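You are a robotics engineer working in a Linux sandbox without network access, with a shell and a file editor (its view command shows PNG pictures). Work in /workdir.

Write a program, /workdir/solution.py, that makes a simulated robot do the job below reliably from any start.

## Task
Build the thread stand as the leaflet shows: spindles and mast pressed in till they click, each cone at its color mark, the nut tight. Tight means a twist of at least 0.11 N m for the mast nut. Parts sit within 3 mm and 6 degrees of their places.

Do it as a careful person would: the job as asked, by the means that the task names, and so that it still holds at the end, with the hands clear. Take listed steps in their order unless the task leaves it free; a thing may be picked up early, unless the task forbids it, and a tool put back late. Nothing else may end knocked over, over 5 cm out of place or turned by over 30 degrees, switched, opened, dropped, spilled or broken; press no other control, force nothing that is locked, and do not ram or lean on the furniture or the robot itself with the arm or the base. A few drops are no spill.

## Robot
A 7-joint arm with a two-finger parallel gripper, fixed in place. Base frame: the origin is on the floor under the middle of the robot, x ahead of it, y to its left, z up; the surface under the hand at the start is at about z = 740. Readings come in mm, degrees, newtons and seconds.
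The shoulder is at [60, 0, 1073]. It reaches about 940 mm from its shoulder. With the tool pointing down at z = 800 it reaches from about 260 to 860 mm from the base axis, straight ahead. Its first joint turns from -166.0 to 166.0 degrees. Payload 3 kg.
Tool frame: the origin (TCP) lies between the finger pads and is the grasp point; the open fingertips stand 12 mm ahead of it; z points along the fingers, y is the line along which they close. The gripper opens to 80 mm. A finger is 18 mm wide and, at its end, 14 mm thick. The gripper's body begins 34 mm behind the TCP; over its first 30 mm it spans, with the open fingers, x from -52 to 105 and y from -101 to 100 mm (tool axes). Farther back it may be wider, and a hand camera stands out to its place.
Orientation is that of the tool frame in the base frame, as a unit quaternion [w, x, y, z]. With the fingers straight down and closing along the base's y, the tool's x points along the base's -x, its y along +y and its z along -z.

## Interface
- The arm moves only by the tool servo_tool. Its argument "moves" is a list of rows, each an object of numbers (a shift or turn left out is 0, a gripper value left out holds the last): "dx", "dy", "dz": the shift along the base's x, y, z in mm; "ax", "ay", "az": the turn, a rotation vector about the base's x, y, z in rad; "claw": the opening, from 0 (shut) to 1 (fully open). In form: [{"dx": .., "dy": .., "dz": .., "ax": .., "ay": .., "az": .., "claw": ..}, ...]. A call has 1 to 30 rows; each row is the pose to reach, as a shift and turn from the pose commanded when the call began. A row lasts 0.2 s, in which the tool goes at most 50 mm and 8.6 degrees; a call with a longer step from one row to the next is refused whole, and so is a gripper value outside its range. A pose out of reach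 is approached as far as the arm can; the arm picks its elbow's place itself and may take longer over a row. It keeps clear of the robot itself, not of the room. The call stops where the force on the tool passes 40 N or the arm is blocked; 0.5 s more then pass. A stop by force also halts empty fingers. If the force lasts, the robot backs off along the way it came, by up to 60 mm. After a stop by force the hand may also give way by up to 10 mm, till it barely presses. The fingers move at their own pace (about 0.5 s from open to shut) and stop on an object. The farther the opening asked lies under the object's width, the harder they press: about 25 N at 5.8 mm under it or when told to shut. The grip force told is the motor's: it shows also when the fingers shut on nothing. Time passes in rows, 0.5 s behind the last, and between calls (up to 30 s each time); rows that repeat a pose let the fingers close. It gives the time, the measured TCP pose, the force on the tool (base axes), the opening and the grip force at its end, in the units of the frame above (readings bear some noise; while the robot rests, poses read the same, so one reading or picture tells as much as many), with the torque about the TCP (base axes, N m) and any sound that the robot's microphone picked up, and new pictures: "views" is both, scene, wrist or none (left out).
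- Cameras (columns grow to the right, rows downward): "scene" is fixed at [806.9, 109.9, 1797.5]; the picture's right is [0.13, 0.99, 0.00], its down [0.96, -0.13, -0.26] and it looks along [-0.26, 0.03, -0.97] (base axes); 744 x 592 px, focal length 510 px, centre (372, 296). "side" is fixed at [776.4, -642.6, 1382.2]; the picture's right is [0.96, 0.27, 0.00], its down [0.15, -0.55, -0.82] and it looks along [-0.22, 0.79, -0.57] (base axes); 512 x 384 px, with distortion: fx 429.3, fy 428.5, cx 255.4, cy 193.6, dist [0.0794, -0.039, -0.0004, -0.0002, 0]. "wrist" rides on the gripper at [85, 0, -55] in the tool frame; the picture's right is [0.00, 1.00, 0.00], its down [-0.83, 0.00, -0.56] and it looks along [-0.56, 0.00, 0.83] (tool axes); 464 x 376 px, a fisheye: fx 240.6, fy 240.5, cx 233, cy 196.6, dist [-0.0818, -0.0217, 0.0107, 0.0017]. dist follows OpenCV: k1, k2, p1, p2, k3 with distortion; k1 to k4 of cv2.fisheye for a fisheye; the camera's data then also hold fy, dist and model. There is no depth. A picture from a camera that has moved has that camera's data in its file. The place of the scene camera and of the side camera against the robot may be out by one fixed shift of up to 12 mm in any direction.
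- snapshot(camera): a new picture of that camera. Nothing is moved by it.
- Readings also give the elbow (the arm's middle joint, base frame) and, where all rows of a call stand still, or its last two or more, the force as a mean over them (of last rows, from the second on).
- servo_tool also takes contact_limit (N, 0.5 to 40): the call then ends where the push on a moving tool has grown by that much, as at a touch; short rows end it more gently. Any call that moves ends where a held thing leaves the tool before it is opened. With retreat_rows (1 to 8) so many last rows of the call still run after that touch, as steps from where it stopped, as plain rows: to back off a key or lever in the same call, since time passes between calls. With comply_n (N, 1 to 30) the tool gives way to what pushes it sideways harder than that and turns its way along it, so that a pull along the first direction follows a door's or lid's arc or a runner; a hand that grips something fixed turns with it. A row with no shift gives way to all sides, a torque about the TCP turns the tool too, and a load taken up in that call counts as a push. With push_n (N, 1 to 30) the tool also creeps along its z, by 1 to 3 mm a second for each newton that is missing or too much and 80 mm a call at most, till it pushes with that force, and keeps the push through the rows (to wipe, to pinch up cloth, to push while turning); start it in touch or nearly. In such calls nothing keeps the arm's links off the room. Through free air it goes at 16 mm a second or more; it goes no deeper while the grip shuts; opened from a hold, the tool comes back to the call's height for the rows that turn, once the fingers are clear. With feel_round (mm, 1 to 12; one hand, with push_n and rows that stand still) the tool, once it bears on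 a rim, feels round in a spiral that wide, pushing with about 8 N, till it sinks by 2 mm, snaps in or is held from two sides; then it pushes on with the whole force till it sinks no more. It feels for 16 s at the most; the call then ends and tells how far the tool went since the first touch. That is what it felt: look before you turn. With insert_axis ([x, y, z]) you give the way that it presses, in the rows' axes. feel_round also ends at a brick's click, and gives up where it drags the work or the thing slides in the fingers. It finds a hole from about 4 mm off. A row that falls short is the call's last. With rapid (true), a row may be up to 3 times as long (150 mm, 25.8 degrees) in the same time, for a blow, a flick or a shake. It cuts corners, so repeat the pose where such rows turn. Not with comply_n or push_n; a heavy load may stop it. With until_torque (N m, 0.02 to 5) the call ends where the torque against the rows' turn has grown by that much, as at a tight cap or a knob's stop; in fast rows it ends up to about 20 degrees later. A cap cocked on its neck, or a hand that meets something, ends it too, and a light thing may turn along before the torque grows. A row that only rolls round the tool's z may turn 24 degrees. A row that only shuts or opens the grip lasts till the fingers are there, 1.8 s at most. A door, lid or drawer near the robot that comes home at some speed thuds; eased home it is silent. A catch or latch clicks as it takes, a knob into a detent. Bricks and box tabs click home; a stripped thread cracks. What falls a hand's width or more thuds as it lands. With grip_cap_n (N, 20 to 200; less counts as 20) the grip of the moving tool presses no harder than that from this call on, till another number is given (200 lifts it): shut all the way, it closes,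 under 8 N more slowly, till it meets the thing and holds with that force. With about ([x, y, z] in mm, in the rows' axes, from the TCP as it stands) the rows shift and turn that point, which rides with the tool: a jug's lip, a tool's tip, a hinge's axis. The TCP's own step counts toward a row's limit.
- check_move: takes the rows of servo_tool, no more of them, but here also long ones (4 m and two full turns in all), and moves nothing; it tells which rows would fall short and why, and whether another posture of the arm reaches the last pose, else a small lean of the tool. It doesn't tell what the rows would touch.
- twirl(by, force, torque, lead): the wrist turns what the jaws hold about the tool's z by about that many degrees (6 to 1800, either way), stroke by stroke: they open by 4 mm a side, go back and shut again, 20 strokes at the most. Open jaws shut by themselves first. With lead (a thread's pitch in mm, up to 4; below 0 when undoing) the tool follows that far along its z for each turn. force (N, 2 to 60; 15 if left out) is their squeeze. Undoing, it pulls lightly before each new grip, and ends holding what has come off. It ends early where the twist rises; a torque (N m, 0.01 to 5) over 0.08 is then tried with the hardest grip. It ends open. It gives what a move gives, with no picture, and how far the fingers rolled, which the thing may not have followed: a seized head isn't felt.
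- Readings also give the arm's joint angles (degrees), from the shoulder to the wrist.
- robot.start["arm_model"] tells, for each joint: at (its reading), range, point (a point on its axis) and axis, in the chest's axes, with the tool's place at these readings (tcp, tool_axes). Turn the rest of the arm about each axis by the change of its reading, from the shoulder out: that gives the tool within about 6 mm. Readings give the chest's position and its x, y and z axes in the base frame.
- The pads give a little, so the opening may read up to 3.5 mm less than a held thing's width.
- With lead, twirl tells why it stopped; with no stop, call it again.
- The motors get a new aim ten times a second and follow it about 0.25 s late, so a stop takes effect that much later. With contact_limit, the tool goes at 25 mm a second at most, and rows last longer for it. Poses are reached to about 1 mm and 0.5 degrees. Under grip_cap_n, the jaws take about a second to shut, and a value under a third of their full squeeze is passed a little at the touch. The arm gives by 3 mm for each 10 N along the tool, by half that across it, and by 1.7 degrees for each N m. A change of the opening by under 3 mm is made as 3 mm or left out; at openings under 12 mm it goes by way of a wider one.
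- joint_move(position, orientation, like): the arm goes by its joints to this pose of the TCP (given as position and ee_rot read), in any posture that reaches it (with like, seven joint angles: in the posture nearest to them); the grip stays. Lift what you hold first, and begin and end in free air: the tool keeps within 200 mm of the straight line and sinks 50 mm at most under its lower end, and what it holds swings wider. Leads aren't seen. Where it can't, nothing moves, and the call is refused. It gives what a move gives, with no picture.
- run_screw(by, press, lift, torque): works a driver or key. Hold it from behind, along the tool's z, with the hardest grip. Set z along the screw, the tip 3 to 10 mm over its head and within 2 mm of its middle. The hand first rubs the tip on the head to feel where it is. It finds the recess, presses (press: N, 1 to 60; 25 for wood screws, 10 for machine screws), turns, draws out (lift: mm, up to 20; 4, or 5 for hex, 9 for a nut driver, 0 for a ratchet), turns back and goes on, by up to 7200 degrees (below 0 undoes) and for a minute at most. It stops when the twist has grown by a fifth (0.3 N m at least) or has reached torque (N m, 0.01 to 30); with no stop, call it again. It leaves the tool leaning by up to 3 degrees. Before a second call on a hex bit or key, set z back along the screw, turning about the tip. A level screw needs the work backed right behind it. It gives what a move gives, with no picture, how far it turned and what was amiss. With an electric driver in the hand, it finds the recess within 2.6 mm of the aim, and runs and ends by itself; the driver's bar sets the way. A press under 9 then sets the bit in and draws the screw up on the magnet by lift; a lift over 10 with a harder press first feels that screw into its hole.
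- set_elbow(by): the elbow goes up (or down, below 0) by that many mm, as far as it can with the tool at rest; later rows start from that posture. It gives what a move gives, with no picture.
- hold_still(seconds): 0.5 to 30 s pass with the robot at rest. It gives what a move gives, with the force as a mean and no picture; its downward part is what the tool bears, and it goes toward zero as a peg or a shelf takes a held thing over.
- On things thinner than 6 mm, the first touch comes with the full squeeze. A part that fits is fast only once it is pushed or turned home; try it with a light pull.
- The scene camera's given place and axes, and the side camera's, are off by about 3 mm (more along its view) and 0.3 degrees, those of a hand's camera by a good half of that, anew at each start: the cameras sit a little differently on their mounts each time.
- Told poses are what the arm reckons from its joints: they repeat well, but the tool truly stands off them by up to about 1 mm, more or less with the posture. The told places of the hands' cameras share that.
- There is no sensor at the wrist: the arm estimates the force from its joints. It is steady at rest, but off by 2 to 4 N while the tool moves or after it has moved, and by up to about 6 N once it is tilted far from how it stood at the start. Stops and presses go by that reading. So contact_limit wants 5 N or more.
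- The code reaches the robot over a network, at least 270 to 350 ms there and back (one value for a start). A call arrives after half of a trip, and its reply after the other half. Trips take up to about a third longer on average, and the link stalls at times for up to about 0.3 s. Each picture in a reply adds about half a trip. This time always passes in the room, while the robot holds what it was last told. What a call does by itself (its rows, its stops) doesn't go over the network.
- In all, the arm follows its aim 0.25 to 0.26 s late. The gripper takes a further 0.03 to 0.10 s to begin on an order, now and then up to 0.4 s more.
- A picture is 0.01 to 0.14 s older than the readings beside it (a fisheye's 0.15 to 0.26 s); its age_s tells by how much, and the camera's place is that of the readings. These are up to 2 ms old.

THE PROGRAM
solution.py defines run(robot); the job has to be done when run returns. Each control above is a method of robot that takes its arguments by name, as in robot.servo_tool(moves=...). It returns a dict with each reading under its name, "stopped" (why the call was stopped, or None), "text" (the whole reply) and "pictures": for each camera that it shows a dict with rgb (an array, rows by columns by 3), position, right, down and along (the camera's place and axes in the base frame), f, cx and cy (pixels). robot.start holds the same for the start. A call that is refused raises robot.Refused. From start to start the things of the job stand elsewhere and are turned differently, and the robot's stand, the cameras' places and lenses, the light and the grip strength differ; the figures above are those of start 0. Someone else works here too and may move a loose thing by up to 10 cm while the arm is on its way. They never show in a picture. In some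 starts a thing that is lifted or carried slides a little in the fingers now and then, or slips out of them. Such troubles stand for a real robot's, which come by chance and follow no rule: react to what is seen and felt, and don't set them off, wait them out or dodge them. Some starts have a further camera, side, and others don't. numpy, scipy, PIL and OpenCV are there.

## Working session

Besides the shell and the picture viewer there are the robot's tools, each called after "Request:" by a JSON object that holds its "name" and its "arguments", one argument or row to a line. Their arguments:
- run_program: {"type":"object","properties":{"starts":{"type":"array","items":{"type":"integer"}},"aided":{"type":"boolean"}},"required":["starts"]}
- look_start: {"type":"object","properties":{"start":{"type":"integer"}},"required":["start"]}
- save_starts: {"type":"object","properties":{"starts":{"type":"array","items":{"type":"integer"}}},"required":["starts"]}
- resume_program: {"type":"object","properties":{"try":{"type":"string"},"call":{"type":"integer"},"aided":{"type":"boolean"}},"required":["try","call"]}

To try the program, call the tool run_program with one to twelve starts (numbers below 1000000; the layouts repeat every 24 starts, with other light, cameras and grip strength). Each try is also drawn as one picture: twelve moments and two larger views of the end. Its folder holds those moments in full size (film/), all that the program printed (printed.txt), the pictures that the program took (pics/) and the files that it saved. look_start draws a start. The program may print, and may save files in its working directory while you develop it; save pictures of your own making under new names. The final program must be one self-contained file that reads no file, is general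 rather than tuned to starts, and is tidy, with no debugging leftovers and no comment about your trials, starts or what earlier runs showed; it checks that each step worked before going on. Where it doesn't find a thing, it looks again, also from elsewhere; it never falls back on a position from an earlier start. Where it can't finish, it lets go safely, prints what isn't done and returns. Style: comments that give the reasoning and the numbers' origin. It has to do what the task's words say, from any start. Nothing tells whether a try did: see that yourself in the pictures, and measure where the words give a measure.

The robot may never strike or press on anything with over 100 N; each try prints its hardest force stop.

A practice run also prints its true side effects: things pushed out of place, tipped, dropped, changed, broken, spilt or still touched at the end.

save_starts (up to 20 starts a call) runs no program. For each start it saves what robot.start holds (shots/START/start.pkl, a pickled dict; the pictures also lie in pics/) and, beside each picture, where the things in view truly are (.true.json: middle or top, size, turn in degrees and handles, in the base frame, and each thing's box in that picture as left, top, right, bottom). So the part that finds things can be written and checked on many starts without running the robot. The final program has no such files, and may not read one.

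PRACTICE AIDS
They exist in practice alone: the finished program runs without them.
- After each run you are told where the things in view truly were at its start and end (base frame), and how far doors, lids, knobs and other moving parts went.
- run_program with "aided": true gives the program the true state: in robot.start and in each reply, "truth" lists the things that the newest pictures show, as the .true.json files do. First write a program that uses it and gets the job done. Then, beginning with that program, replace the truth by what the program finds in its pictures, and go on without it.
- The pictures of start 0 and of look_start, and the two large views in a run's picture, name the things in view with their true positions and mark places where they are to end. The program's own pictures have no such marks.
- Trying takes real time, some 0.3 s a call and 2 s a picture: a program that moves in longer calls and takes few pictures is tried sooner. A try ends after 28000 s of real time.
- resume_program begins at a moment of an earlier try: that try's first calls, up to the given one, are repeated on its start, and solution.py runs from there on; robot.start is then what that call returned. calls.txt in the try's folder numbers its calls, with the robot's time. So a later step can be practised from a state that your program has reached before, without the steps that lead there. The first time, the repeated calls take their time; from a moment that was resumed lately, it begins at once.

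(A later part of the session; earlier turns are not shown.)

```bash
cd /workdir && cat src/a_base.py src/b_view.py
```

```text
"""Builds the thread stand of the leaflet.

Order of work (the leaflet's): spindles, foam pads, cone holders, lower mast, cones, upper
mast, guide bar, nut.

Lengths are mm and angles degrees. Once the stand's base has been found, everything is
reckoned in the kit's frame: x along the row of spindle holes, y from that row toward the
leaflet, z up with the table at TABLE. The kit's dimensions were measured in close views of
the hand camera; where the kit stands and where its parts lie is found anew in every run.
"""
import heapq
from contextlib import suppress
from copy import copy
from functools import cached_property, lru_cache
from itertools import islice, permutations, product

import cv2
import numpy as np
from scipy.ndimage import grey_closing
from scipy.optimize import least_squares
from scipy.spatial import ConvexHull
from scipy.spatial.transform import Rotation

EX, EY, UP = np.eye(3)

TABLE, BOARD, BASE = 740.0, 749.0, 771.0           # heights of the three top faces
TABLE_AREA = (-555, 555, -340, 330)                # x from, x to, y from, y to
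BOARD_AREA = (-410, 410, -285, 35)
BASE_AREA = (-152, 152, -163, -63)
LEAFLET_AREA = (-225, 225, 28, 330)
RACK_AREA, RACK = (-402, -168, -25, 5), 767.0      # the block that the rods come in
SPINDLE_HOLES = np.array([[x, -127.0, BASE] for x in (-112.5, -37.5, 37.5, 112.5)])
MAST_HOLE = np.array([0.0, -81.0, BASE])
BASE_HOLES = np.vstack([SPINDLE_HOLES, MAST_HOLE])
HOLE_DEPTH = 16.0
RACK_HOLES = np.array([[x, -10.0, RACK] for x in range(-385, -184, 40)])


class Failed(Exception):
    """A step did not work; the message says what was seen or felt."""


class Hopeless(Failed):
    """Trying the step again would not help."""


# ---------------------------------------------------------------------------- geometry

def unit(v):
    return v / (np.linalg.norm(v, axis=-1, keepdims=True) + 1e-12)


def length(v):
    return float(np.linalg.norm(v))


def turn(vector):
    """Matrix of a rotation vector given in degrees."""
    return Rotation.from_rotvec(vector, degrees=True).as_matrix()


def turn_between(start, end):
    """Rotation vector, in degrees, that takes one orientation to another."""
    return Rotation.from_matrix(end @ start.T).as_rotvec(degrees=True)


def angle_between(a, b):
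    return float(np.degrees(np.arctan2(length(np.cross(a, b)), a @ b)))


def swing(a, b):
    """Rotation vector of the least turn from direction a to direction b."""
    axis = np.cross(a, b)
    if length(axis) < 1e-9:
        axis = np.cross(a, EX + 0.1 * EY)
    return unit(axis) * angle_between(a, b)


def compass(heading):
    return np.array([np.cos(np.radians(heading)), np.sin(np.radians(heading)), 0.0])


def tilted(tilt, heading):
    """The direction that leans from straight up by tilt toward heading."""
    return np.cos(np.radians(tilt)) * UP + np.sin(np.radians(tilt)) * compass(heading)


def bearing(v):
    return float(np.degrees(np.arctan2(v[1], v[0])))


def wrap(angle, middle=0.0):
    return (angle - middle + 180) % 360 - 180 + middle


def hand_down(heading, tilt=0.0):
    """Tool axes with the fingers down and the hand camera facing along heading.

    A tilt above 0 makes the fingers point toward the heading, too.
    """
    ahead = compass(heading)
    across = np.cross(UP, ahead)
    return turn(-tilt * across) @ np.column_stack([-ahead, across, -UP])


def heading_and_lean(axes):
    """Splits tool axes into a heading and the lean (a rotation vector) away from plumb."""
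    lean = swing(-UP, axes[:, 2])
    return bearing(-(turn(-lean) @ axes[:, 0])), lean


def way_up(pose):
    """The steepest way along the fingers' faces, in which they leave a part without a push."""
    return unit(UP - pose.axes[2, 1] * pose.axes[:, 1])


def inside(area, points, margin=0.0):
    x, y = points[..., 0], points[..., 1]
    return ((x > area[0] - margin) & (x < area[1] + margin)
            & (y > area[2] - margin) & (y < area[3] + margin))


class Pose:
    """A frame: its origin, and its axes as the columns of a matrix."""

    def __init__(self, origin, axes):
        self.origin, self.axes = np.array(origin, float), np.array(axes, float)

    def __matmul__(self, other):
        return Pose(self.out(other.origin), self.axes @ other.axes)

    def inverse(self):
        return Pose(-self.origin @ self.axes, self.axes.T)

    def out(self, points):
        """From this frame to the one that it is given in."""
        return points @ self.axes.T + self.origin

    def into(self, points):
        return (points - self.origin) @ self.axes

    def shifted(self, by):
        return Pose(self.origin + by, self.axes)

    def at_height(self, z):
        return self.shifted((z - self.origin[2]) * UP)


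IDENTITY = Pose(np.zeros(3), np.eye(3))


# ---------------------------------------------------------------------------- pictures

# Brightness and two colour differences. Taken of logarithms, they let shade cancel.
TONE = np.array([[1 / 3, 1 / 3, 1 / 3], [1.2, 0, -1.2], [0.8, -1.6, 0.8]], np.float32).T
DARK = 25           # added first, so that the grain in dark places makes no edges
EDGE = 0.02         # the change of tone per pixel of a faint edge, about twice the grain's

# Hue and its half width, saturation, brightness. The board's wood has hue 34, saturation 0.4.
COLOURS = {"red": (-4, 16, (0.55, 1), (0.1, 9)), "orange": (21, 9, (0.58, 1), (0.55, 9)),
           "yellow": (48, 12, (0.65, 1), (0.2, 9)), "green": (120, 40, (0.35, 1), (0.08, 9)),
           "blue": (230, 30, (0.42, 1), (0.1, 9)), "dark": (0, 180, (0, 0.36), (0, 0.6)),
           "white": (0, 180, (0, 0.22), (0.55, 9))}


class View:
    """A picture with its camera (pinhole, radial or fisheye), placed in the kit's frame."""

    def __init__(self, picture, kit=IDENTITY, mount=np.zeros(6), white=np.ones(3)):
        self.picture, self.white = picture, white
        axes = np.column_stack([picture["right"], picture["down"], picture["along"]])
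        told = Pose(picture["position"], Rotation.from_matrix(axes).as_matrix())
        self.pose = kit.inverse() @ told @ Pose(mount[:3], turn(mount[3:]))
        self.focal = np.array([picture["f"], picture.get("fy") or picture["f"]], float)
        self.centre = np.array([picture["cx"], picture["cy"]], float)
        self.fisheye = picture.get("model") == "fisheye"
        self.dist = np.asarray(picture.get("dist", np.zeros(5)), float)
        self.hand = None            # the hand's blocks, where they may hide things

    @cached_property
    def rgb(self):
        return cv2.GaussianBlur(np.asarray(self.picture["rgb"], np.float32), (0, 0), 0.5)

    def project(self, points):
        q = self.pose.into(points)
        k = self.dist
        if self.fisheye:
            r = np.hypot(q[..., 0], q[..., 1]) + 1e-9
            t = np.minimum(np.arctan2(r, q[..., 2]), 1.4)
            s = t * t
            scale = t * (1 + s * (k[0] + s * (k[1] + s * (k[2] + s * k[3])))) / r
        else:
            depth = np.maximum(q[..., 2], 1.0)
            s = np.minimum((q[..., 0] ** 2 + q[..., 1] ** 2) / depth ** 2, 1.5)
            scale = (1 + s * (k[0] + s * (k[1] + s * k[4]))) / depth
        return q[..., :2] * scale[..., None] * self.focal + self.centre

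    def shows(self, pixels):
        """Which pixels lie in the picture and, for the fisheye, in its image circle."""
        rows, columns = self.rgb.shape[:2]
        ok = inside((0, columns - 1, 0, rows - 1), pixels, -3)
        if self.fisheye:
            ok &= np.linalg.norm(pixels - self.centre, axis=-1) < 0.92 * self.focal[0]
        return ok

    def colours(self, pixels):
        return sample(self.rgb, pixels)

    @cached_property
    def edges(self):
        return edge_field(self.rgb)

    @cached_property
    def hsv(self):
        """Colours without the light's cast, and brightness against most of the picture's."""
        balanced = cv2.GaussianBlur(self.rgb, (0, 0), 1.0) / self.white * self.white.mean()
        hsv = cv2.cvtColor(balanced.astype(np.float32), cv2.COLOR_RGB2HSV)
        rows, columns = hsv.shape[:2]
        hsv[..., 2] /= np.percentile(hsv[rows // 9:2 * rows // 3, columns // 5:-columns // 5, 2], 70)
        return hsv

    def has_colour(self, colour, points):
        """Whether the picture has this colour where the points show (0 to 1)."""
        hue, width, (s_low, s_high), (v_low, v_high) = COLOURS[colour]
        h, s, v = np.moveaxis(self.hsv, 2, 0)
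        mask = (abs(wrap(h - hue)) <= width) & (s >= s_low) & (s <= s_high) & (v > v_low) & (v < v_high)
        return sample(mask.astype(np.float32), self.project(points))


def edge_field(rgb):
    """Each pixel's edge as a vector at twice its angle, near 1 long at a clear edge."""
    tone = np.log(cv2.GaussianBlur(rgb, (0, 0), 0.7) + DARK) @ TONE
    gx, gy = (cv2.Sobel(tone, cv2.CV_32F, i, 1 - i) / 8 for i in (1, 0))
    xx, yy, xy = (cv2.GaussianBlur(v.sum(axis=2), (0, 0), 0.8) for v in (gx * gx, gy * gy, gx * gy))
    return np.dstack([xx - yy, 2 * xy]) / (xx + yy + EDGE ** 2)[..., None]


def sample(image, pixels):
    """Values of an image between its pixels."""
    flat = pixels.reshape(-1, pixels.shape[-2], 2).astype(np.float32)
    values = cv2.remap(image, flat, None, cv2.INTER_LINEAR, borderMode=cv2.BORDER_REPLICATE)
    return values.reshape(pixels.shape[:-1] + image.shape[2:])


class Plan:
    """A picture redrawn to scale on a level plane; columns run along x and rows along y."""

    def __init__(self, view, area, z, step):
        self.corner, self.step = np.array([area[0], area[2], z], float), step
        x, y = np.meshgrid(np.arange(area[0], area[1], step), np.arange(area[2], area[3], step))
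        self.points = np.dstack([x, y, np.full_like(x, z)]).astype(float)
        pixels = view.project(self.points)
        self.rgb, self.valid = view.colours(pixels), view.shows(pixels)

    def point(self, column, row):
        return self.corner + self.step * np.array([column, row, 0.0])


def disc(radius):
    size = 2 * int(round(radius)) + 1
    return cv2.getStructuringElement(cv2.MORPH_ELLIPSE, (size, size))


def dark_holes(view, area, z, diameter):
    """Middles of round dark holes in a bright level face."""
    plan = Plan(view, area, z, diameter / 12)
    grey = cv2.GaussianBlur(plan.rgb.mean(axis=2), (0, 0), 1.0)
    # Closing with a disc wider than the hole gives the brightness of the face round it.
    depth = 1 - grey / (cv2.morphologyEx(grey, cv2.MORPH_CLOSE, disc(11)) + 1)
    count, labels, stats, _ = cv2.connectedComponentsWithStats(
        ((depth > 0.4) & plan.valid).astype(np.uint8))
    holes = []
    for i in range(1, count):
        _, _, width, height, size = stats[i]
        if 35 < size < 230 and max(width, height) < 1.4 * min(width, height) \
                and size > 0.62 * width * height:
            rows, columns = np.nonzero(cv2.dilate((labels == i).astype(np.uint8), disc(2)))
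            weight = np.clip(depth[rows, columns] - 0.2, 0, 0.35)
            holes.append(plan.point(columns @ weight / weight.sum(), rows @ weight / weight.sum()))
    return np.array(holes).reshape(-1, 3)


def match_holes(found, pattern, tolerance):
    """Lays a rigid pattern of holes on the found ones; gives pairs (pattern index, point)."""
    best, best_cost = [], np.inf
    for i, j in zip(*np.triu_indices(len(pattern), 1)):
        span = pattern[j] - pattern[i]
        gaps = np.linalg.norm(found[:, None] - found[None], axis=-1)
        for a, b in zip(*np.nonzero(abs(gaps - length(span)) < tolerance)):
            axes = turn(UP * (bearing(found[b] - found[a]) - bearing(span)))
            laid = (pattern - (pattern[i] + pattern[j]) / 2) @ axes.T + (found[a] + found[b]) / 2
            miss = np.linalg.norm(laid[:, None] - found[None], axis=-1)
            # Of two equal matches, the one that turns the pattern less wins.
            cost = np.minimum(miss.min(axis=1), tolerance).sum() + 0.2 * tolerance * (1 - axes[0, 0])
            if cost < best_cost:
                best_cost = cost
                best = [(k, found[m.argmin()]) for k, m in enumerate(miss) if m.min() < tolerance]
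    return best


def kit_in_scene(view):
    """The kit's frame as the scene camera shows it, and how well it matches (up to 1).

    The wooden board with the white base and bar on it is matched at every turn. Wood is
    told from the grey table and the white parts by red exceeding blue.
    """
    step, half = 6.0, 450
    plan = Plan(view, (-600, 1500, -1350, 1350), BOARD + 8, step)
    red, blue = plan.rgb[..., 0], plan.rgb[..., 2]
    warmth = cv2.GaussianBlur((red - blue) / (red + blue + 60) * plan.valid, (0, 0), 1.0)
    x, y = np.meshgrid(*[np.arange(-half, half + 1, step)] * 2)
    middle = np.array([0.0, (BOARD_AREA[2] + BOARD_AREA[3]) / 2, 0.0])
    best = (-1.0, IDENTITY)
    for yaw in range(0, 360, 3):
        axes = turn(UP * yaw)
        points = np.dstack([x, y, 0 * x]) @ axes + middle
        white = inside(BASE_AREA, points) | inside((-130, 130, -11, 11), points)
        wood = inside(BOARD_AREA, points) & ~white
        used = inside(BOARD_AREA, points, 36)
        template = ((wood - wood[used].mean()) * used).astype(np.float32)
        match = cv2.matchTemplate(warmth, template, cv2.TM_CCORR)
        _, _, _, (column, row) = cv2.minMaxLoc(match)
        patch = warmth[row:row + len(x), column:column + len(x)]
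        quality = np.corrcoef(patch[used], template[used])[0, 1]
        origin = plan.point(column, row) + [half, half, 0] - axes @ middle
        kit = Pose([origin[0], origin[1], 0], axes)
        # The leaflet faces whoever works here, so the robot is in front of the board.
        if quality > best[0] and kit.into(np.zeros(3))[1] < BOARD_AREA[2]:
            best = (quality, kit)
    return best[1], best[0]


def calibrate(sightings, kit):
    """Fits the kit's place and turn, and the hand camera's mount, to sightings of the base's holes.

    The kit's height is kept, as pictures from above can't tell it from the mount's. The
    spreads that hold the mount are the stated ones (2 mm, more along the view, 0.2 degrees). Also gives the
    error that is left, in pixels.
    """
    def frames(x):
        return kit @ Pose([x[0], x[1], 0], turn(UP * x[2])), x[3:]

    def misses(x):
        frame, mount = frames(x)
        pixels = [(View(picture, frame, mount).project(BASE_HOLES[index]) - seen).ravel() / 0.5
                  for picture, index, seen in sightings]
        return np.concatenate(pixels + [x[3:6] / [2, 2, 4], x[6:] / 0.2])

    best = least_squares(misses, np.zeros(9), loss="soft_l1", f_scale=2.0)
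    return *frames(best.x), 0.5 * float(np.sqrt(np.mean(best.fun[:-6] ** 2)))
```

```bash
cd /workdir && cat src/c_shapes.py
```

```text
# ---------------------------------------------------------------------------- shapes

class Block:
    """A box, given by its limits (x from, x to, y from, y to, z from, z to) in a frame."""

    def __init__(self, limits, frame=IDENTITY):
        low, high = np.array(limits[::2], float), np.array(limits[1::2], float)
        self.half = (high - low) / 2
        self.pose = frame @ Pose((high + low) / 2, np.eye(3))

    def distance(self, points):
        q = abs(self.pose.into(points)) - self.half
        return np.linalg.norm(np.maximum(q, 0), axis=-1) + np.minimum(q.max(axis=-1), 0)

    def skin(self, spacing):
        """Points on its faces."""
        ticks = [np.linspace(-h, h, int(np.ceil(2 * h / spacing)) + 1) for h in self.half]
        grid = np.stack(np.meshgrid(*ticks), axis=-1).reshape(-1, 3)
        return self.pose.out(grid[(abs(grid) > self.half - 1e-6).any(axis=1)])


class Kind:
    """A sort of part.

    profile is its outline as (height, radius) from the foot up, bores are the radii of the
    holes in its foot and top, and grip is the TCP's height over its foot when it is held.
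    """

    def __init__(self, name, colour, profile, bores, grip):
        self.name, self.colour, self.bores, self.grip = name, colour, bores, grip
        self.heights, self.radii = np.array(profile, float).T
        self.height, self.width = self.heights[-1], 2 * self.radii.max()
        self.rod = self.height > 4 * self.width     # can stand only in a hole

    def radius(self, height):
        return np.interp(height, self.heights, self.radii)

    def width_at(self, height):
        """What the pads close on when the TCP is at this height."""
        return 2 * float(self.radius(height + np.arange(-12, 6)).max())

    @cached_property
    def rests(self):
        """The ways it lies still on a level floor, as (tilt, height of its middle).

        They are the sides of its outline's hull that have its centre of mass over them.
        """
        h = np.linspace(0, self.height, 60)
        mass = np.array([0, np.average(h, weights=self.radius(h) ** 2) - self.height / 2])
        outline = np.c_[self.radii, self.heights - self.height / 2]
        hull = ConvexHull(np.vstack([outline, outline * [-1, 1]]))
        return [(float(np.degrees(np.arccos(np.clip(-up, -1, 1)))), -offset)
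                for (out, up, offset), (a, b) in zip(hull.equations, hull.points[hull.simplices])
                if out > -1e-6 and 0 < (mass - a) @ (b - a) < (b - a) @ (b - a)]


# Parts are held near their tops, so that the hand's body stays over their neighbours. The
# nut's grip keeps the fingertips 4 mm over its foot, clear of the bar while it is turned.
SPINDLE = Kind("spindle", None, [(0, 3.6), (16, 4), (85, 4), (91, 2.3)], (0, 0), 80)
LOWER_MAST = Kind("lower mast", "dark", [(0, 3.5), (16, 4), (16.1, 6.8), (116, 6.8)], (0, 4.7), 105)
UPPER_MAST = Kind("upper mast", None, [(0, 3.5), (16, 4), (16.1, 5.9), (116, 5.9), (116.1, 3),
                                       (132.5, 3)], (0, 0), 105)
PAD = Kind("foam pad", "dark", [(0, 26), (8, 26)], (5.2, 5.2), 12)
HOLDER = Kind("cone holder", "white", [(0, 16.4), (37.8, 11.3)], (4.1, 4.1), 29)
NUT = Kind("nut", "orange", [(0, 6.5), (6, 6.5), (6.1, 12.6), (16, 12.6)], (2.9, 2.9), 16)
BAR = Kind("guide bar", "white", [(0, 11), (8, 11)], (3.5, 3.5), 4)
CONES = {colour: Kind(colour + " cone", colour, [(0, 21.5), (5.5, 21), (9.5, 26.9), (94.6, 19.5),
                                                 (99, 12), (106, 11.2)], (19, 8.6), 87)
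         for colour in ("red", "yellow", "green", "blue")}


class Part:
    """A round part somewhere. Its pose has the origin at its middle and z toward its top."""

    def __init__(self, kind, middle, axis=UP):
        self.kind = kind
        self.pose = Pose(middle, turn(swing(UP, np.asarray(axis, float))))
        self.squash = 1.0       # foam between the fingers is narrower along its y
        self.extent = np.hypot(kind.height, kind.width) / 2

    @classmethod
    def standing(cls, kind, foot):
        return cls(kind, np.asarray(foot, float) + UP * kind.height / 2)

    @property
    def middle(self):
        return self.pose.origin

    @property
    def axis(self):
        return self.pose.axes[:, 2]

    @property
    def tilt(self):
        return angle_between(self.axis, UP)

    def point(self, height):
        """The point of its axis so far above its foot."""
        return self.middle + self.axis * (height - self.kind.height / 2)

    def moved(self, frame):
        other = copy(self)
        other.pose = frame @ self.pose
        return other

    def shifted(self, by):
        return self.moved(IDENTITY.shifted(by))

    def turned(self, vector, pivot):
        axes = turn(vector)
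        return self.moved(Pose(pivot - axes @ pivot, axes))

    def distance(self, points):
        q = self.pose.into(points)
        half = self.kind.height / 2
        radial = np.hypot(q[..., 0], q[..., 1]) - self.kind.radius(q[..., 2] + half)
        axial = abs(q[..., 2]) - half
        return (np.hypot(np.maximum(radial, 0), np.maximum(axial, 0))
                + np.minimum(np.maximum(radial, axial), 0))

    def skin(self, spacing):
        heights = np.linspace(0, self.kind.height, int(self.kind.height / spacing) + 2)
        angles = np.radians(np.arange(0, 360, 30))
        h, a = (v.ravel() for v in np.meshgrid(heights, angles))
        r = self.kind.radius(h)
        return self.pose.out(np.c_[r * np.cos(a), r * np.sin(a), h - self.kind.height / 2])

    def outline(self, eye):
        """Points and tangents of the edges that face the eye, and which of them are bold.

        Outlines against the background and the rims of bores are bold; a crease between two
        faces that are both in sight may show little.
        """
        kind, spacing = self.kind, 2.5
        eye = self.pose.into(eye) + UP * kind.height / 2
        away, toward = np.hypot(eye[0], eye[1]), np.arctan2(eye[1], eye[0])
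        h = np.r_[0, kind.heights, kind.height]
        r = np.r_[kind.bores[0], kind.radii, kind.bores[1]]
        normal = unit(np.c_[np.diff(h), -np.diff(r)])       # of each face: outward, upward
        # A face is in sight at the angles a from the eye's side where gain * cos(a) > bar.
        gain = normal[:, 0] * away
        bar = normal[:, 0] * r[:-1] - normal[:, 1] * (eye[2] - h[:-1])
        rows = []
        for i in np.nonzero(r)[0]:
            a = np.linspace(0, 2 * np.pi, int(np.clip(6.3 * r[i] / spacing, 24, 48)), False)
            faces = [j for j in (i - 1, i) if 0 <= j < len(gain)]
            in_sight = sum((gain[j] * np.cos(a) > bar[j]).astype(int) for j in faces)
            a, bold = a[in_sight > 0] + toward, in_sight[in_sight > 0] == 1
            rows.append(np.c_[r[i] * np.cos(a), r[i] * np.sin(a), h[i] + 0 * a,
                              -np.sin(a), np.cos(a), 0 * a, bold])
        for j in np.nonzero((abs(bar) < abs(gain)) & (np.diff(h) > 2))[0]:
            count = int(np.clip((h[j + 1] - h[j]) / spacing, 2, 24))
            t = (np.arange(count)[:, None] + 0.5) / count
            for a in toward + np.array([-1, 1]) * np.arccos(bar[j] / gain[j]):
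                start, end = (np.array([r[k] * np.cos(a), r[k] * np.sin(a), h[k]])
                              for k in (j, j + 1))
                rows.append(np.c_[start + t * (end - start),
                                  np.tile(np.r_[unit(end - start), 1], (count, 1))])
        rows = np.vstack(rows)
        rows[:, [1, 4]] *= self.squash
        return (self.pose.out(rows[:, :3] - UP * kind.height / 2),
                rows[:, 3:6] @ self.pose.axes.T, rows[:, 6] > 0)


class Slab(Part):
    """A long flat part with rounded corners and with holes. Its pose has x along it."""

    KIND = BLOCK = HOLES = RADII = CORNER = None
    LIT_TOP = False     # whether its top face stands out from its sides in any light

    def __init__(self, middle, heading=0.0):
        super().__init__(self.KIND, middle)
        self.pose, self.extent = Pose(middle, turn(UP * heading)), length(self.BLOCK.half)

    def distance(self, points):
        return self.BLOCK.distance(self.pose.into(points))

    def skin(self, spacing):
        return self.pose.out(self.BLOCK.skin(spacing))

    def outline(self, eye):
        eye, half, spacing, rows = self.pose.into(eye), self.BLOCK.half, self.extent / 26, []
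        for along, side, level in product((0, 1), (-1, 1), (-1, 1)):
            in_sight = int(side * eye[1 - along] > half[1 - along]) + int(level * eye[2] > half[2])
            straight, bold = half[along] - self.CORNER, in_sight == 1 or (level > 0 and self.LIT_TOP)
            for t in np.arange(-straight, straight + 0.1, spacing / (1 + 2 * along)):
                point = half * [side, side, level]
                point[along] = t
                rows += [np.r_[point, np.eye(3)[along], bold]] * (in_sight > 0)
        for angle in range(15, 360, 30) if self.LIT_TOP else ():
            middle = (half - [self.CORNER, self.CORNER, 0]) * np.sign(compass(angle) + UP)
            rows.append(np.r_[middle + self.CORNER * compass(angle), compass(angle + 90), 1])
        for hole, radius in zip(self.HOLES * [1, 1, np.sign(eye[2])], self.RADII):
            rows += [np.r_[hole + radius * compass(a), compass(a + 90), 1] for a in range(0, 360, 24)]
        rows = np.array(rows)
        return self.pose.out(rows[:, :3]), rows[:, 3:6] @ self.pose.axes.T, rows[:, 6] > 0


class Bar(Slab):
    """The guide bar, with the hole for the stud and four thread eyes."""

    KIND, BLOCK, CORNER = BAR, Block((-130, 130, -11, 11, -4, 4)), 5
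    HOLES = np.array([[x, 0.0, 4.0] for x in (0, -112.5, -37.5, 37.5, 112.5)])
    RADII = (3.5, 2.3, 2.3, 2.3, 2.3)


class Base(Slab):
    """The stand's base. It starts with its middle at PLACE, but it lies loose on the board."""

    PLACE = np.array([0.0, -113.0, (BOARD + BASE) / 2])
    KIND = Kind("base", "white", [(0, 50), (22, 50)], (0, 0), None)
    BLOCK, CORNER = Block((-152.1, 152.1, -50.2, 50.2, -11, 11)), 12
    HOLES, RADII, LIT_TOP = BASE_HOLES - PLACE, [4.25] * 5, True


class Board(Slab):
    """The board that the kit is laid out on, with the holes of its rack. It lies loose, too."""

    PLACE = np.array([0.0, -125.2, (TABLE + BOARD) / 2])
    KIND = Kind("board", None, [(0, 160), (9, 160)], (0, 0), None)
    BLOCK, CORNER = Block((-409.4, 409.4, -159.7, 159.7, -4.5, 4.5)), 8
    HOLES, RADII = RACK_HOLES - PLACE, [4.25] * 6


class Seat:
    """Where a part belongs: the part as it sits there, and the rod that it goes onto or into."""

    def __init__(self, part, onto=None):
        self.part, self.kind, self.onto = part, part.kind, onto
        # How far it sinks from the first touch on.
        self.entry = (HOLE_DEPTH if part.kind.rod
                      else onto.point(onto.kind.height)[2] - part.point(0)[2])


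def hand_blocks(opening, frame=IDENTITY):
    """The gripper in the tool's frame: (fingers, body, hand camera).

    The sizes are the stated ones, told apart into boxes from pictures of the hand.
    """
    fingers = []
    for side in (-1, 1):
        for inner, outer, z in ((0, 14, (-5, 12)), (2, 20, (-20, -5)), (4, 26, (-34, -20))):
            y = sorted(side * (opening / 2 + v) for v in (inner, outer))
            fingers.append(Block((-9.5, 9.5, *y, *z), frame))
    body = [Block(limits, frame) for limits in (
        (-20.5, 20.5, -101, 101, -66, -41), (-30, 30, -103, 103, -120, -66),
        (-20.5, 20.5, -92, 92, -41, -34), (-52, -30, -16, 16, -87, -42))]
    return fingers, body, [Block((30, 110, -16, 16, -95, -47), frame)]


def fixtures():
    """What isn't handled: (the floors, the leaflet, what is fixed to the board).

    The table is taken to go on, as the robot's stand is as high.
    """
    floors = [Block((-3000, 3000, -3000, 3000, 0, TABLE)), Block((*BOARD_AREA, 700, BOARD)),
              Block((*BASE_AREA, 700, BASE))]
    # The leaflet leans back by 32 degrees from the board's rear edge.
    leaflet = Block((-213, 213, 0, 60, -10, 302), Pose([0, 34, BOARD], turn(-32 * EX)))
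    rests = [Block((x - 5, x + 5, -20, 20, BOARD, 765)) for x in (-100, 100)]
    return floors, leaflet, [Block((*RACK_AREA, 700, RACK)), *rests]


def floor_under(points):
    """The height of the table, board, rack or base under points."""
    z = np.full(points.shape[:-1], TABLE)
    for area, top in ((BOARD_AREA, BOARD), (RACK_AREA, RACK), (BASE_AREA, BASE)):
        z = np.where(inside(area, points), top, z)
    return z


def clearance(points, things, most=60.0):
    """The least distance from points to things, counted up to most."""
    middle = (points.min(axis=0) + points.max(axis=0)) / 2
    reach = np.linalg.norm(points - middle, axis=1).max()
    for thing in things:
        if thing.distance(middle) - reach < most:
            most = min(most, thing.distance(points).min())
    return float(most)
```

```bash
cd /workdir && cat src/d_fit.py
```

```text
# ---------------------------------------------------------------------------- seeing parts

def edges_in(view, part, covers=()):
    """The part's edges that the view shows: points, tangents, and which of them are bold."""
    eye = view.pose.origin
    points, tangents, bold = part.outline(eye)
    shown = view.shows(view.project(points))
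    toward = unit(eye - points)[:, None]
    # Walk from each point toward the camera and see whether something is in the way.
    shown &= part.distance(points[:, None] + toward * np.array([[3], [8], [20]])).min(axis=1) > -0.7
    steps = np.linspace(0.01, 0.95, 40)[:, None]
    rays = points[:, None] + (eye - points)[:, None] * steps
    middle_ray = part.middle + (eye - part.middle) * steps
    for cover in [*covers, *(view.hand or ())]:
        if cover.distance(middle_ray).min() < part.extent + 5:
            shown &= cover.distance(rays).min(axis=1) > 0.3
    return points[shown], tangents[shown], bold[shown], bold[shown].sum() / max(bold.sum(), 1)


def normals_in(view, points, tangents):
    pixels = view.project(points)
    along = unit(view.project(points + 0.2 * tangents) - pixels)
    return pixels, np.c_[-along[:, 1], along[:, 0]]


def likeness(views, part, covers=(), shifts=np.zeros((1, 3))):
    """How well the pictures' edges follow the part's (up to 1), for each shift.

    Creases count only where they help, as the light may leave them unseen.
    """
    total, weights = np.zeros(len(shifts)), 0.0
    for view in views:
        points, tangents, bold, share = edges_in(view, part, covers)
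        if bold.sum() < 8:
            continue
        _, n = normals_in(view, points, tangents)
        doubled = np.c_[n[:, 0] ** 2 - n[:, 1] ** 2, 2 * n[:, 0] * n[:, 1]]
        match = (sample(view.edges, view.project(points + shifts[:, None])) * doubled).sum(axis=2)
        total += share * np.maximum(match[:, bold].mean(axis=1), match.mean(axis=1))
        weights += share
    return total / max(weights, 0.6)


def slide(views, part, reach, covers=(), ways=(EX, EY)):
    """The best place for the part within reach along the ways, and its likeness there."""
    ticks = np.linspace(-reach, reach, 2 * int(min(reach / 1.2, 12) if len(ways) > 1 else 2 * reach) + 1)
    shifts = np.array(list(product(ticks, repeat=len(ways)))) @ np.array(ways)
    scores = likeness(views, part, covers, shifts)
    best = (scores - 0.04 * (np.linalg.norm(shifts, axis=1) / reach) ** 2).argmax()
    return part.shifted(shifts[best]), float(scores[best])


def nearest_edges(view, pixels, normals, reach):
    """How far along each normal the picture's edge lies (pixels), and how clear it is."""
    ticks = np.arange(-reach - 1.5, reach + 1.6, 0.5)
    along = normals[:, ::-1] * [1, -1]
    across = pixels[:, None] + normals[:, None] * ticks[:, None]
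    rgb = sum(view.colours(across + k * along[:, None]) for k in (-1, 0, 1)) / 3
    # No logarithm here: it would pull each edge toward its dark side.
    tone = rgb / (rgb.mean(axis=1, keepdims=True) + DARK) @ TONE
    change = np.linalg.norm(tone[:, 4:] - tone[:, :-4], axis=2) / 2
    ticks = ticks[2:-2]
    middle = change[:, 1:-1]
    peak = (middle >= change[:, :-2]) & (middle >= change[:, 2:])
    clear = middle ** 2 / (middle ** 2 + (1.5 * EDGE) ** 2) * peak
    i = (clear * middle ** 0.25 * np.exp(-0.5 * (ticks[1:-1] / reach) ** 2)).argmax(axis=1)
    rows = np.arange(len(i))
    before, at, after = (change[rows, i + k] for k in range(3))
    between = np.clip((after - before) / (2 * (2 * at - before - after) + 1e-9), -0.5, 0.5)
    return ticks[i + 1] + 0.5 * between, clear[rows, i]


def fit(views, guess, spread, covers=(), frame=np.eye(3), pivot=None, reaches=(4, 3, 2, 2, 1.5)):
    """Moves a part till its edges lie on those of the pictures.

    spread says how far it may stray from the guess: three shifts and three turns (about the
    pivot, else its middle) along the axes of the frame.
    """
    pivot = guess.middle if pivot is None else pivot

    def motion(x):
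        axes = turn(frame @ x[3:])
        return Pose(pivot + frame @ x[:3] - axes @ pivot, axes)

    x, hold = np.zeros(6), np.diag(1 / np.array(spread, float) ** 2)
    for reach in reaches:
        now = motion(x)
        nudges = [motion(x + 0.1 * e) @ now.inverse() for e in np.eye(6)]
        rates, misses, weights = [np.zeros((0, 6))], [[]], [[]]
        for view in views:
            points, tangents, bold, _ = edges_in(view, guess.moved(now), covers)
            if len(points) >= 8:
                pixels, normals = normals_in(view, points, tangents)
                miss, clear = nearest_edges(view, pixels, normals, reach)
                rates.append(np.column_stack([((view.project(nudge.out(points)) - pixels)
                                               * normals).sum(axis=1) / 0.1 for nudge in nudges]))
                misses.append(miss)
                weights.append(clear * np.where(bold, 1, 0.5))
        rates, misses, weights = np.vstack(rates), np.concatenate(misses), np.concatenate(weights)
        step = np.zeros(6)
        for _ in range(4):      # edges that lie far off belong to something else
            w = weights / (1 + ((misses - rates @ step) / (reach / 3)) ** 2)
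            step = np.linalg.solve((rates.T * w) @ rates + hold, rates.T @ (w * misses) - hold @ x)
        x += step
    return guess.moved(motion(x))


def nearest_views(views, point, most=3):
    """The views that show the point from nearest, clear of the fingers."""
    def shown(view):
        ray = point + (view.pose.origin - point) * np.linspace(0.02, 0.98, 60)[:, None]
        return view.shows(view.project(point)) and clearance(ray, view.hand or (), 3) > 2
    return sorted(filter(shown, views), key=lambda view: length(view.pose.origin - point))[:most]


def upright_poses(kind, place):
    """How a part may stand with its middle over a place: plumb, or with one side on a step."""
    half, foot = kind.height / 2, kind.radii[0]
    ring = np.array([compass(a) for a in range(0, 360, 15)])
    floors = floor_under(place + ring * (foot + 15))
    poses = [Part(kind, [*place[:2], floor + half]) for floor in np.unique(floors)]
    if np.ptp(floors) > 0:
        downhill = unit((floors.mean() - floors) @ ring)
        for tilt in np.radians([12, 20, 32]):
            z = floors.min() + foot * np.sin(tilt) + half * np.cos(tilt)
            poses.append(Part(kind, [*place[:2], z], np.cos(tilt) * UP + np.sin(tilt) * downhill))
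    return poses


def fallen_poses(kind, place):
    """How it may lie on a level floor."""
    return [Part(kind, [*place[:2], floor_under(place) + height], tilted(tilt, heading))
            for tilt, height in kind.rests if tilt > 1 and (kind is not PAD or tilt < 179)
            for heading in range(0, 360 if tilt < 179 else 1, 15)]


def propped_poses(kind, place):
    """How it may lean on something, or lie on top of it."""
    poses = []
    for tilt in (0, 25, 48, 70, 90) if kind is PAD else (25, 48, 70, 95, 118, 140):
        sine, cosine = np.sin(np.radians(tilt)), np.cos(np.radians(tilt))
        height = (kind.radii * sine + (kind.height / 2 - kind.heights) * cosine).max()
        poses += [Part(kind, [*place[:2], floor_under(place) + height + extra], tilted(tilt, heading))
                  for heading in range(0, 360 if tilt else 1, 24) for extra in (-10, 0, 10)]
    return [part for part in poses if part.skin(20)[:, 2].min() > TABLE - 2]


POSES = (upright_poses, fallen_poses, propped_poses)        # the commonest first


def settle(views, part, covers=()):
    """Fits a part that is nearly placed, held to stand where it seems to. Gives its likeness."""
    if part.kind.rod and part.tilt < 10:        # on the bottom of a hole, with a little play
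        part = fit(views, part, (1.5, 1.5, 0.3, 0.7, 0.7, 1), covers, pivot=part.point(0))
        return part, likeness(views, part, covers)[0]
    if part.kind.rod:
        part = settle_rod(views, part, covers)
        return part, likeness(views, part, covers)[0]
    if part.kind is BAR:        # too narrow to show its roll
        part = fit(views, part, (4, 4, 3, 0.1, 2, 5), covers, part.pose.axes)
        return part, likeness(views, part, covers)[0]
    free = fit(views, part, (4, 4, 3, 8, 8, 8), covers)
    free_score, foot = likeness(views, free, covers)[0], free.point(0)
    floor = floor_under(foot + np.array([EX, -EX, EY, -EY]) * 0.35 * part.kind.radii[0])
    gap = abs(foot[2] - floor[0])       # one picture from above may be out by 7 mm in this
    if free.tilt < 9 and np.ptp(floor) == 0 and gap < 8:
        standing = copy(free)
        standing.pose = Pose([*free.middle[:2], floor[0] + part.kind.height / 2],
                             turn(swing(free.axis, UP)) @ free.pose.axes)
        standing = fit(views, standing, (3, 3, 0.6, 0.01, 0.01, 3), covers)
        score = likeness(views, standing, covers)[0]
        if (free.tilt < 4 and gap < 4) or score > free_score - 0.03:
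            return standing, score
    return free, free_score


def stands_out(view, rod):
    """How much of a rod's length differs in the picture from what is on both its sides.

    Steel mirrors what is round it, so it has no colour of its own.
    """
    across = unit(np.cross(rod.axis, view.pose.origin - rod.middle))
    radius = rod.kind.width / 2
    offsets = np.r_[-radius - 3, radius + 3, radius * np.array([-0.5, 0, 0.5])]
    points = np.linspace(rod.point(5), rod.point(rod.kind.height - 5), 30)
    tone = np.log(view.colours(view.project(points + offsets[:, None, None] * across)) + DARK) @ TONE
    ridge = np.maximum(((tone[2:] - tone[0]) * (tone[2:] - tone[1])).sum(axis=2).max(axis=0), 0)
    return float(np.mean(ridge / (ridge + 0.08 ** 2)))


def colour_share(views, part):
    """How much of the part's body has its kind's colour."""
    kind = part.kind
    if kind.rod:
        return float(np.mean([stands_out(view, part) for view in views]))
    points = np.array([part.point(h) + part.pose.axes @ compass(a) * 0.7 * kind.radius(h)
                       for h in kind.height * np.array([0.25, 0.5, 0.7]) for a in range(0, 360, 45)])
    return max(float(view.has_colour(kind.colour, points).mean()) for view in views)


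SEEN, SURE = 0.55, 0.72     # likeness: a part scores about 0.85, and what isn't one under 0.5
ROD_SEEN = 0.4              # enough where the place is known, as for bright steel against wood


def recognise(views, kind, place, reach, covers, tiers=POSES):
    """The part of this kind that best explains the pictures round a place, and its likeness."""
    views = nearest_views(views, place)
    best = (None, 0.0)
    for poses in tiers if views else ():
        tried = [slide(views, pose, reach, covers) for pose in poses(kind, place)]
        for part, score in sorted(tried, key=lambda pair: -pair[1])[:3]:
            if score > max(0.2, best[1] - 0.3):
                part, score = settle(views, part, covers)
                if score > best[1] and colour_share(views, part) > 0.5:
                    best = (part, score)
        if best[1] > SURE:
            break
    return best


def colour_plan(views, kind, area, z):
    """For each place at a height, how much the views show there of the kind's colour."""
    total = weights = 0
    for view in views:
        plan = Plan(view, area, z, 3.0)
        sign = view.has_colour(kind.colour, plan.points)
        if kind.colour == "white":
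            # The table and base are pale, too, but a part has edges running all ways round it.
            edges = edge_field(plan.rgb)
            every_way = (cv2.GaussianBlur(np.linalg.norm(edges, axis=2), (0, 0), 4.5)
                         - np.linalg.norm(cv2.GaussianBlur(edges, (0, 0), 4.5), axis=2))
            sign = cv2.blur(sign, (7, 7)) * every_way * 3
        elif kind.colour == "dark":     # so is the floor beyond the table
            sign = sign * inside(TABLE_AREA, plan.points, -12)
        weight = plan.valid / np.linalg.norm(plan.points - view.pose.origin, axis=2) ** 3
        if view.hand:       # the lower third of the hand camera's picture is full of fingers
            weight = weight * (view.project(plan.points)[..., 1] < 0.66 * len(view.rgb))
        total, weights = total + weight * sign, weights + weight
    sign = cv2.GaussianBlur(total / (weights + 1e-12), (0, 0), kind.width / 4 / plan.step)
    return sign * ~inside(LEAFLET_AREA, plan.points), plan      # it shows pictures of the parts


def likely_places(views, kind, area, known, upright):
    """Yields places where the kind's colour gathers outside the known things, the likeliest first."""
    if upright:
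        heights = (15, 80) if kind in CONES.values() else (min(kind.height, kind.width) / 2,)
    else:
        heights = (8, 28, 48)
    signs = []
    for height in heights:
        sign, plan = colour_plan(views, kind, area, BOARD + height)
        signs.append(sign)
    sign = np.mean(signs, axis=0) if upright else np.max(signs, axis=0)
    while sign.max() > 0.15:
        row, column = np.unravel_index(sign.argmax(), sign.shape)
        cv2.circle(sign, (int(column), int(row)), int(max(18, kind.width / 2.5) / plan.step), 0, -1)
        place = plan.point(column, row)
        place[2] = floor_under(place) + 10
        if clearance(place + np.outer((0, 15), UP), known, 5) > 3:
            yield place


def is_double(part, views, known):
    """Whether a known part of its kind lies on the same line of sight, and so is what is seen."""
    sight = unit(part.middle - min((view.pose.origin for view in views),
                                   key=lambda eye: length(eye - part.middle)))
    offsets = [other.middle - part.middle for other in known if getattr(other, "kind", None) is part.kind]
    return any(length(np.cross(offset, sight)) < part.kind.width / 4 and length(offset) < 30
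               for offset in offsets)


def find_round_parts(views, kind, area, known, wanted):
    """Parts of a kind in an area that aren't among the known things; stops at so many."""
    found, doubtful = [], []

    def is_new(point):
        return len(found) < wanted and clearance(point[None], known + found, 9) > 2.5

    # First the quick test for standing parts, then the slower ones for other poses.
    for tiers, tries in ((POSES[:1], 45), (POSES[:2], 16), (POSES[2:], 5)):
        places = likely_places(views, kind, area, known, upright=tiers == POSES[:1])
        for place in islice(filter(is_new, places), tries * (len(found) < wanted)):
            part, score = recognise(views, kind, place, 13, known + found, tiers)
            if part is None or is_double(part, views, known + found):
                continue
            if score > SURE and is_new(part.middle):
                found.append(part)
            elif score > SEEN - 0.05:       # a close look will tell
                doubtful.append((score, part))
    for _, part in sorted(doubtful, key=lambda pair: -pair[0]):
        if is_new(part.middle) and not is_double(part, views, found):
            found.append(part)
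    return found


def follow_up(views, part, covers):
    """The part as the views show it at about its last place, and its likeness."""
    best = settle(views, slide(views, part, 4, covers)[0], covers)
    if best[1] < SURE and not part.kind.rod and part.kind is not BAR:
        best = max(best, recognise(views, part.kind, part.middle, 10, covers), key=lambda t: t[1])
    return best


def hold_in(view, held, covers):
    """A held part as the hand camera shows it. It may have slid or swung between the pads."""
    tool, score = view.tool, likeness([view], held, covers)[0]

    def slid(part):
        if part.kind is not PAD:
            return slide([view], part, 14, covers, (part.axis,))
        # Both ways look much alike from the camera, but a pinched disc mostly rolls sideways.
        sideways, outward = (slide([view], part, 8, covers, (way,)) for way in tool.axes.T[::2])
        return outward if outward[1] > sideways[1] + 0.08 else sideways

    tried = [(held, score + 0.08), slid(held)]
    if max(score, tried[1][1]) < SEEN + 0.05 and held.kind is not BAR:
        for angle in range(-60, 61, 6):
            swung, swung_score = slid(held.turned(angle * tool.axes[:, 1], tool.out(5 * UP)))
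            tried.append((swung, swung_score - 0.05 - abs(angle) / 600))
    seen = max(tried, key=lambda pair: pair[1])[0]
    if held.kind is not PAD:    # pinched foam has no shape that is exact enough to fit
        spread = (0.7, 0.2, 1.0, 0.7, 2.5, 0.7 if held.kind is BAR else 2.5)
        seen = fit([view], seen, spread, covers, tool.axes, tool.origin)
    # The hold as reckoned is better than this one picture unless they clearly differ.
    differs = length(seen.point(0) - held.point(0)) > 2 or angle_between(seen.axis, held.axis) > 4
    return seen if differs and likeness([view], seen, covers)[0] > max(ROD_SEEN, score) else held


def dragged(views, slab, covers):
    """The motion by which the base or the board has slid from its known place, or None."""
    before, guess = likeness(views, slab, covers)[0], slab
    if before < SURE:
        guess = max((slide(views, slab.turned(angle * UP, slab.middle), 26, covers)
                     for angle in np.arange(-4.5, 5, 1.5)), key=lambda pair: pair[1])[0]
    seen = fit(views, guess, (2, 2, 0.01, 0.01, 0.01, 1), covers)
    # A fit gains up to 0.05 on a slab that hasn't moved, and 0.15 for a slide of 3 mm.
    if likeness(views, seen, covers)[0] > max(before + 0.08, SEEN):
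        return seen.pose @ slab.pose.inverse()
    return None


def find_bar(views, area, covers):
    """The bar, found by its row of holes, as a list of one or none."""
    best = ([], SEEN)
    for view, z in product(views, (TABLE + 8, BOARD + 8, BOARD + 20)):
        holes = dark_holes(view, area, z, 5.5)
        pairs = match_holes(holes[~inside(LEAFLET_AREA, holes)][:40], Bar.HOLES, 2.5)
        if len(pairs) >= 3:
            along = Bar.HOLES[[i for i, _ in pairs], 0]
            way, middle = np.polyfit(along, np.array([point for _, point in pairs]), 1)
            bar, score = settle(nearest_views(views, middle) or [view],
                                Bar(middle - 4 * UP, bearing(way)), covers)
            if score > best[1]:
                best = ([bar], score)
    return best[0]


def rod_in_hole(views, kind, mouth, covers):
    """A rod of this kind as it would stand in a hole, and how well the views agree."""
    # In the rack a spindle's foot rests on the board. The other holes have a catch, on which
    # a rod may rest higher.
    in_rack = inside(RACK_AREA, mouth)
    rod = Part.standing(kind, mouth - UP * (HOLE_DEPTH + 2 * (in_rack and kind is SPINDLE)))
    views = nearest_views(views, rod.point(0.7 * kind.height))
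    rod = slide(views, rod, 2.5, covers)[0]
    if not in_rack:
        rod = slide(views, rod.shifted(5 * UP), 6, covers, ways=(UP,))[0]
    return settle(views, rod, covers)


def streaks(view, kind, area):
    """Yields rods lying flat where the view has a streak of their size, the clearest first.

    A rod differs from the floor on both its sides, and unlike the edges of the furniture it ends.
    """
    step, radius = 2.0, kind.width / 2
    plan = Plan(view, area, BOARD + radius + 5, step)
    tone = cv2.GaussianBlur(np.log(plan.rgb + DARK) @ TONE, (0, 0), radius / 3 / step)
    free = plan.valid & ~inside(LEAFLET_AREA, plan.points, -8)
    free &= view.project(plan.points)[..., 1] < 0.66 * len(view.rgb)        # above the fingers
    grid = np.dstack(np.meshgrid(*map(np.arange, free.shape[::-1]))).astype(np.float32)
    half = kind.height / 2 / step
    x, y = np.meshgrid(*[np.arange(-int(half) - 14, int(half) + 15)] * 2)
    headings, scores = np.arange(0, 180, 6), []
    for heading in headings:
        along, across = compass(heading)[:2], compass(heading + 90)[:2]
        left, right = (tone - sample(tone, grid + side * across * (radius + 3) / step)
                       for side in (-1, 1))
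        ridge = np.maximum((left * right).sum(axis=2), 0)
        ridge = ridge / (ridge + 0.12 ** 2) * free
        t, on_line = x * along[0] + y * along[1], abs(x * across[0] + y * across[1]) < 1
        body, *ends = (cv2.filter2D(ridge, -1, np.float32(mask / mask.sum())) for mask in (
            on_line & (abs(t) < 0.9 * half), on_line & (abs(t - half - 9) < 5),
            on_line & (abs(t + half + 9) < 5)))
        scores.append(body - 0.6 * np.maximum(*ends))
    scores = np.array(scores)
    while scores.max() > 0.2:
        i, row, column = np.unravel_index(scores.argmax(), scores.shape)
        rod = Part(kind, plan.point(column, row), compass(headings[i]))
        scores[:, rod.distance(plan.points) < 4] = 0
        yield rod


def raised(rod, eye, heights):
    """The rod with its ends moved along their lines of sight to other heights."""
    ends = [end + (eye - end) * (z - end[2]) / (eye - end)[2]
            for end, z in zip((rod.point(0), rod.point(rod.kind.height)), heights)]
    return Part(rod.kind, (ends[0] + ends[1]) / 2, ends[1] - ends[0])


def find_fallen_rod(views, kind, area, covers, earlier):
    """A rod that lies or leans somewhere, as a list of one or none.

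    What the earlier views show at the same place belongs to the furniture.
    """
    def merit(rod):
        before = likeness(nearest_views(earlier, rod.middle), rod, covers)[0]
        sunk = max(0.0, -clearance(rod.skin(10), covers, 0) - 3)
        near = nearest_views(views, rod.middle)
        if not near or clearance(rod.middle[None], covers, 1) < 0:
            return 0.0
        return (likeness(near, rod, covers)[0] - 0.4 * (1 - colour_share(near, rod))
                - max(0.0, before - 0.15) - sunk / 10)

    tried = []
    for view in views:
        for rod in islice(streaks(view, kind, area), 8):
            eye = view.pose.origin
            flat = raised(rod, eye, [floor_under(rod.middle) + kind.width / 2] * 2)
            before = likeness(nearest_views(earlier, flat.middle), flat, covers)[0]
            tried.append((slide([view], flat, 2.5, covers)[1] - before, flat, eye))
    best = ([], 0.7 * ROD_SEEN)       # a close look will tell
    for _, flat, eye in sorted(tried, key=lambda t: -t[0])[:5]:
        near = nearest_views(views, flat.middle) or views
        levels = flat.middle[2] + np.array([-22, -9, 0, 8, 15, 22, 32, 45])
        levels = levels[levels > TABLE]
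        rods = [raised(flat, eye, heights) for heights in product(levels, repeat=2)]
        rods.sort(key=lambda rod: 0.002 * abs(rod.tilt - 90) - likeness(near, rod, covers)[0])
        for rod in [flat] + rods[:2]:
            rod = right_way_round(near, rod, covers)
            if merit(rod) > best[1]:
                best = ([rod], merit(rod))
    return best[0]


def flipped(part):
    return Part(part.kind, part.middle, -part.axis)


def settle_rod(views, rod, covers):
    """Fits a fallen rod: across its length, then along it, where only its ends tell."""
    rod = fit(views, rod, (3, 3, 3, 4, 4, 4), covers)
    rod = slide(views, rod, 20, covers, ways=(rod.axis,))[0]
    rod = fit(views, rod, (3, 3, 3, 4, 4, 4), covers)
    # The pictures give the height of bright steel to about 6 mm only, so the floor has a say.
    points = np.linspace(rod.point(0), rod.point(rod.kind.height), 9)
    levels = floor_under(points) + rod.kind.width / 2
    gaps, eye = (points[:, 2] - levels)[[0, -1]], views[0].pose.origin
    could_lean = clearance(rod.skin(10), covers, 5) < 4
    if np.ptp(levels) == 0 and gaps.max() < (5 if could_lean else 14):      # it lies flat
        return fit(views, raised(rod, eye, levels[[0, -1]]), (3, 3, 0.1, 0.1, 0.1, 4), covers)
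    if -9 < gaps.min() < 0:
        return raised(rod, eye, np.maximum(points[:, 2], levels)[[0, -1]])
    return rod


def right_way_round(views, rod, covers):
    """A fallen rod, or the same with its ends swapped, whichever fits the views better."""
    return max((settle_rod(views, way, covers) for way in (rod, flipped(rod))),
               key=lambda way: likeness(views, way, covers)[0])
```

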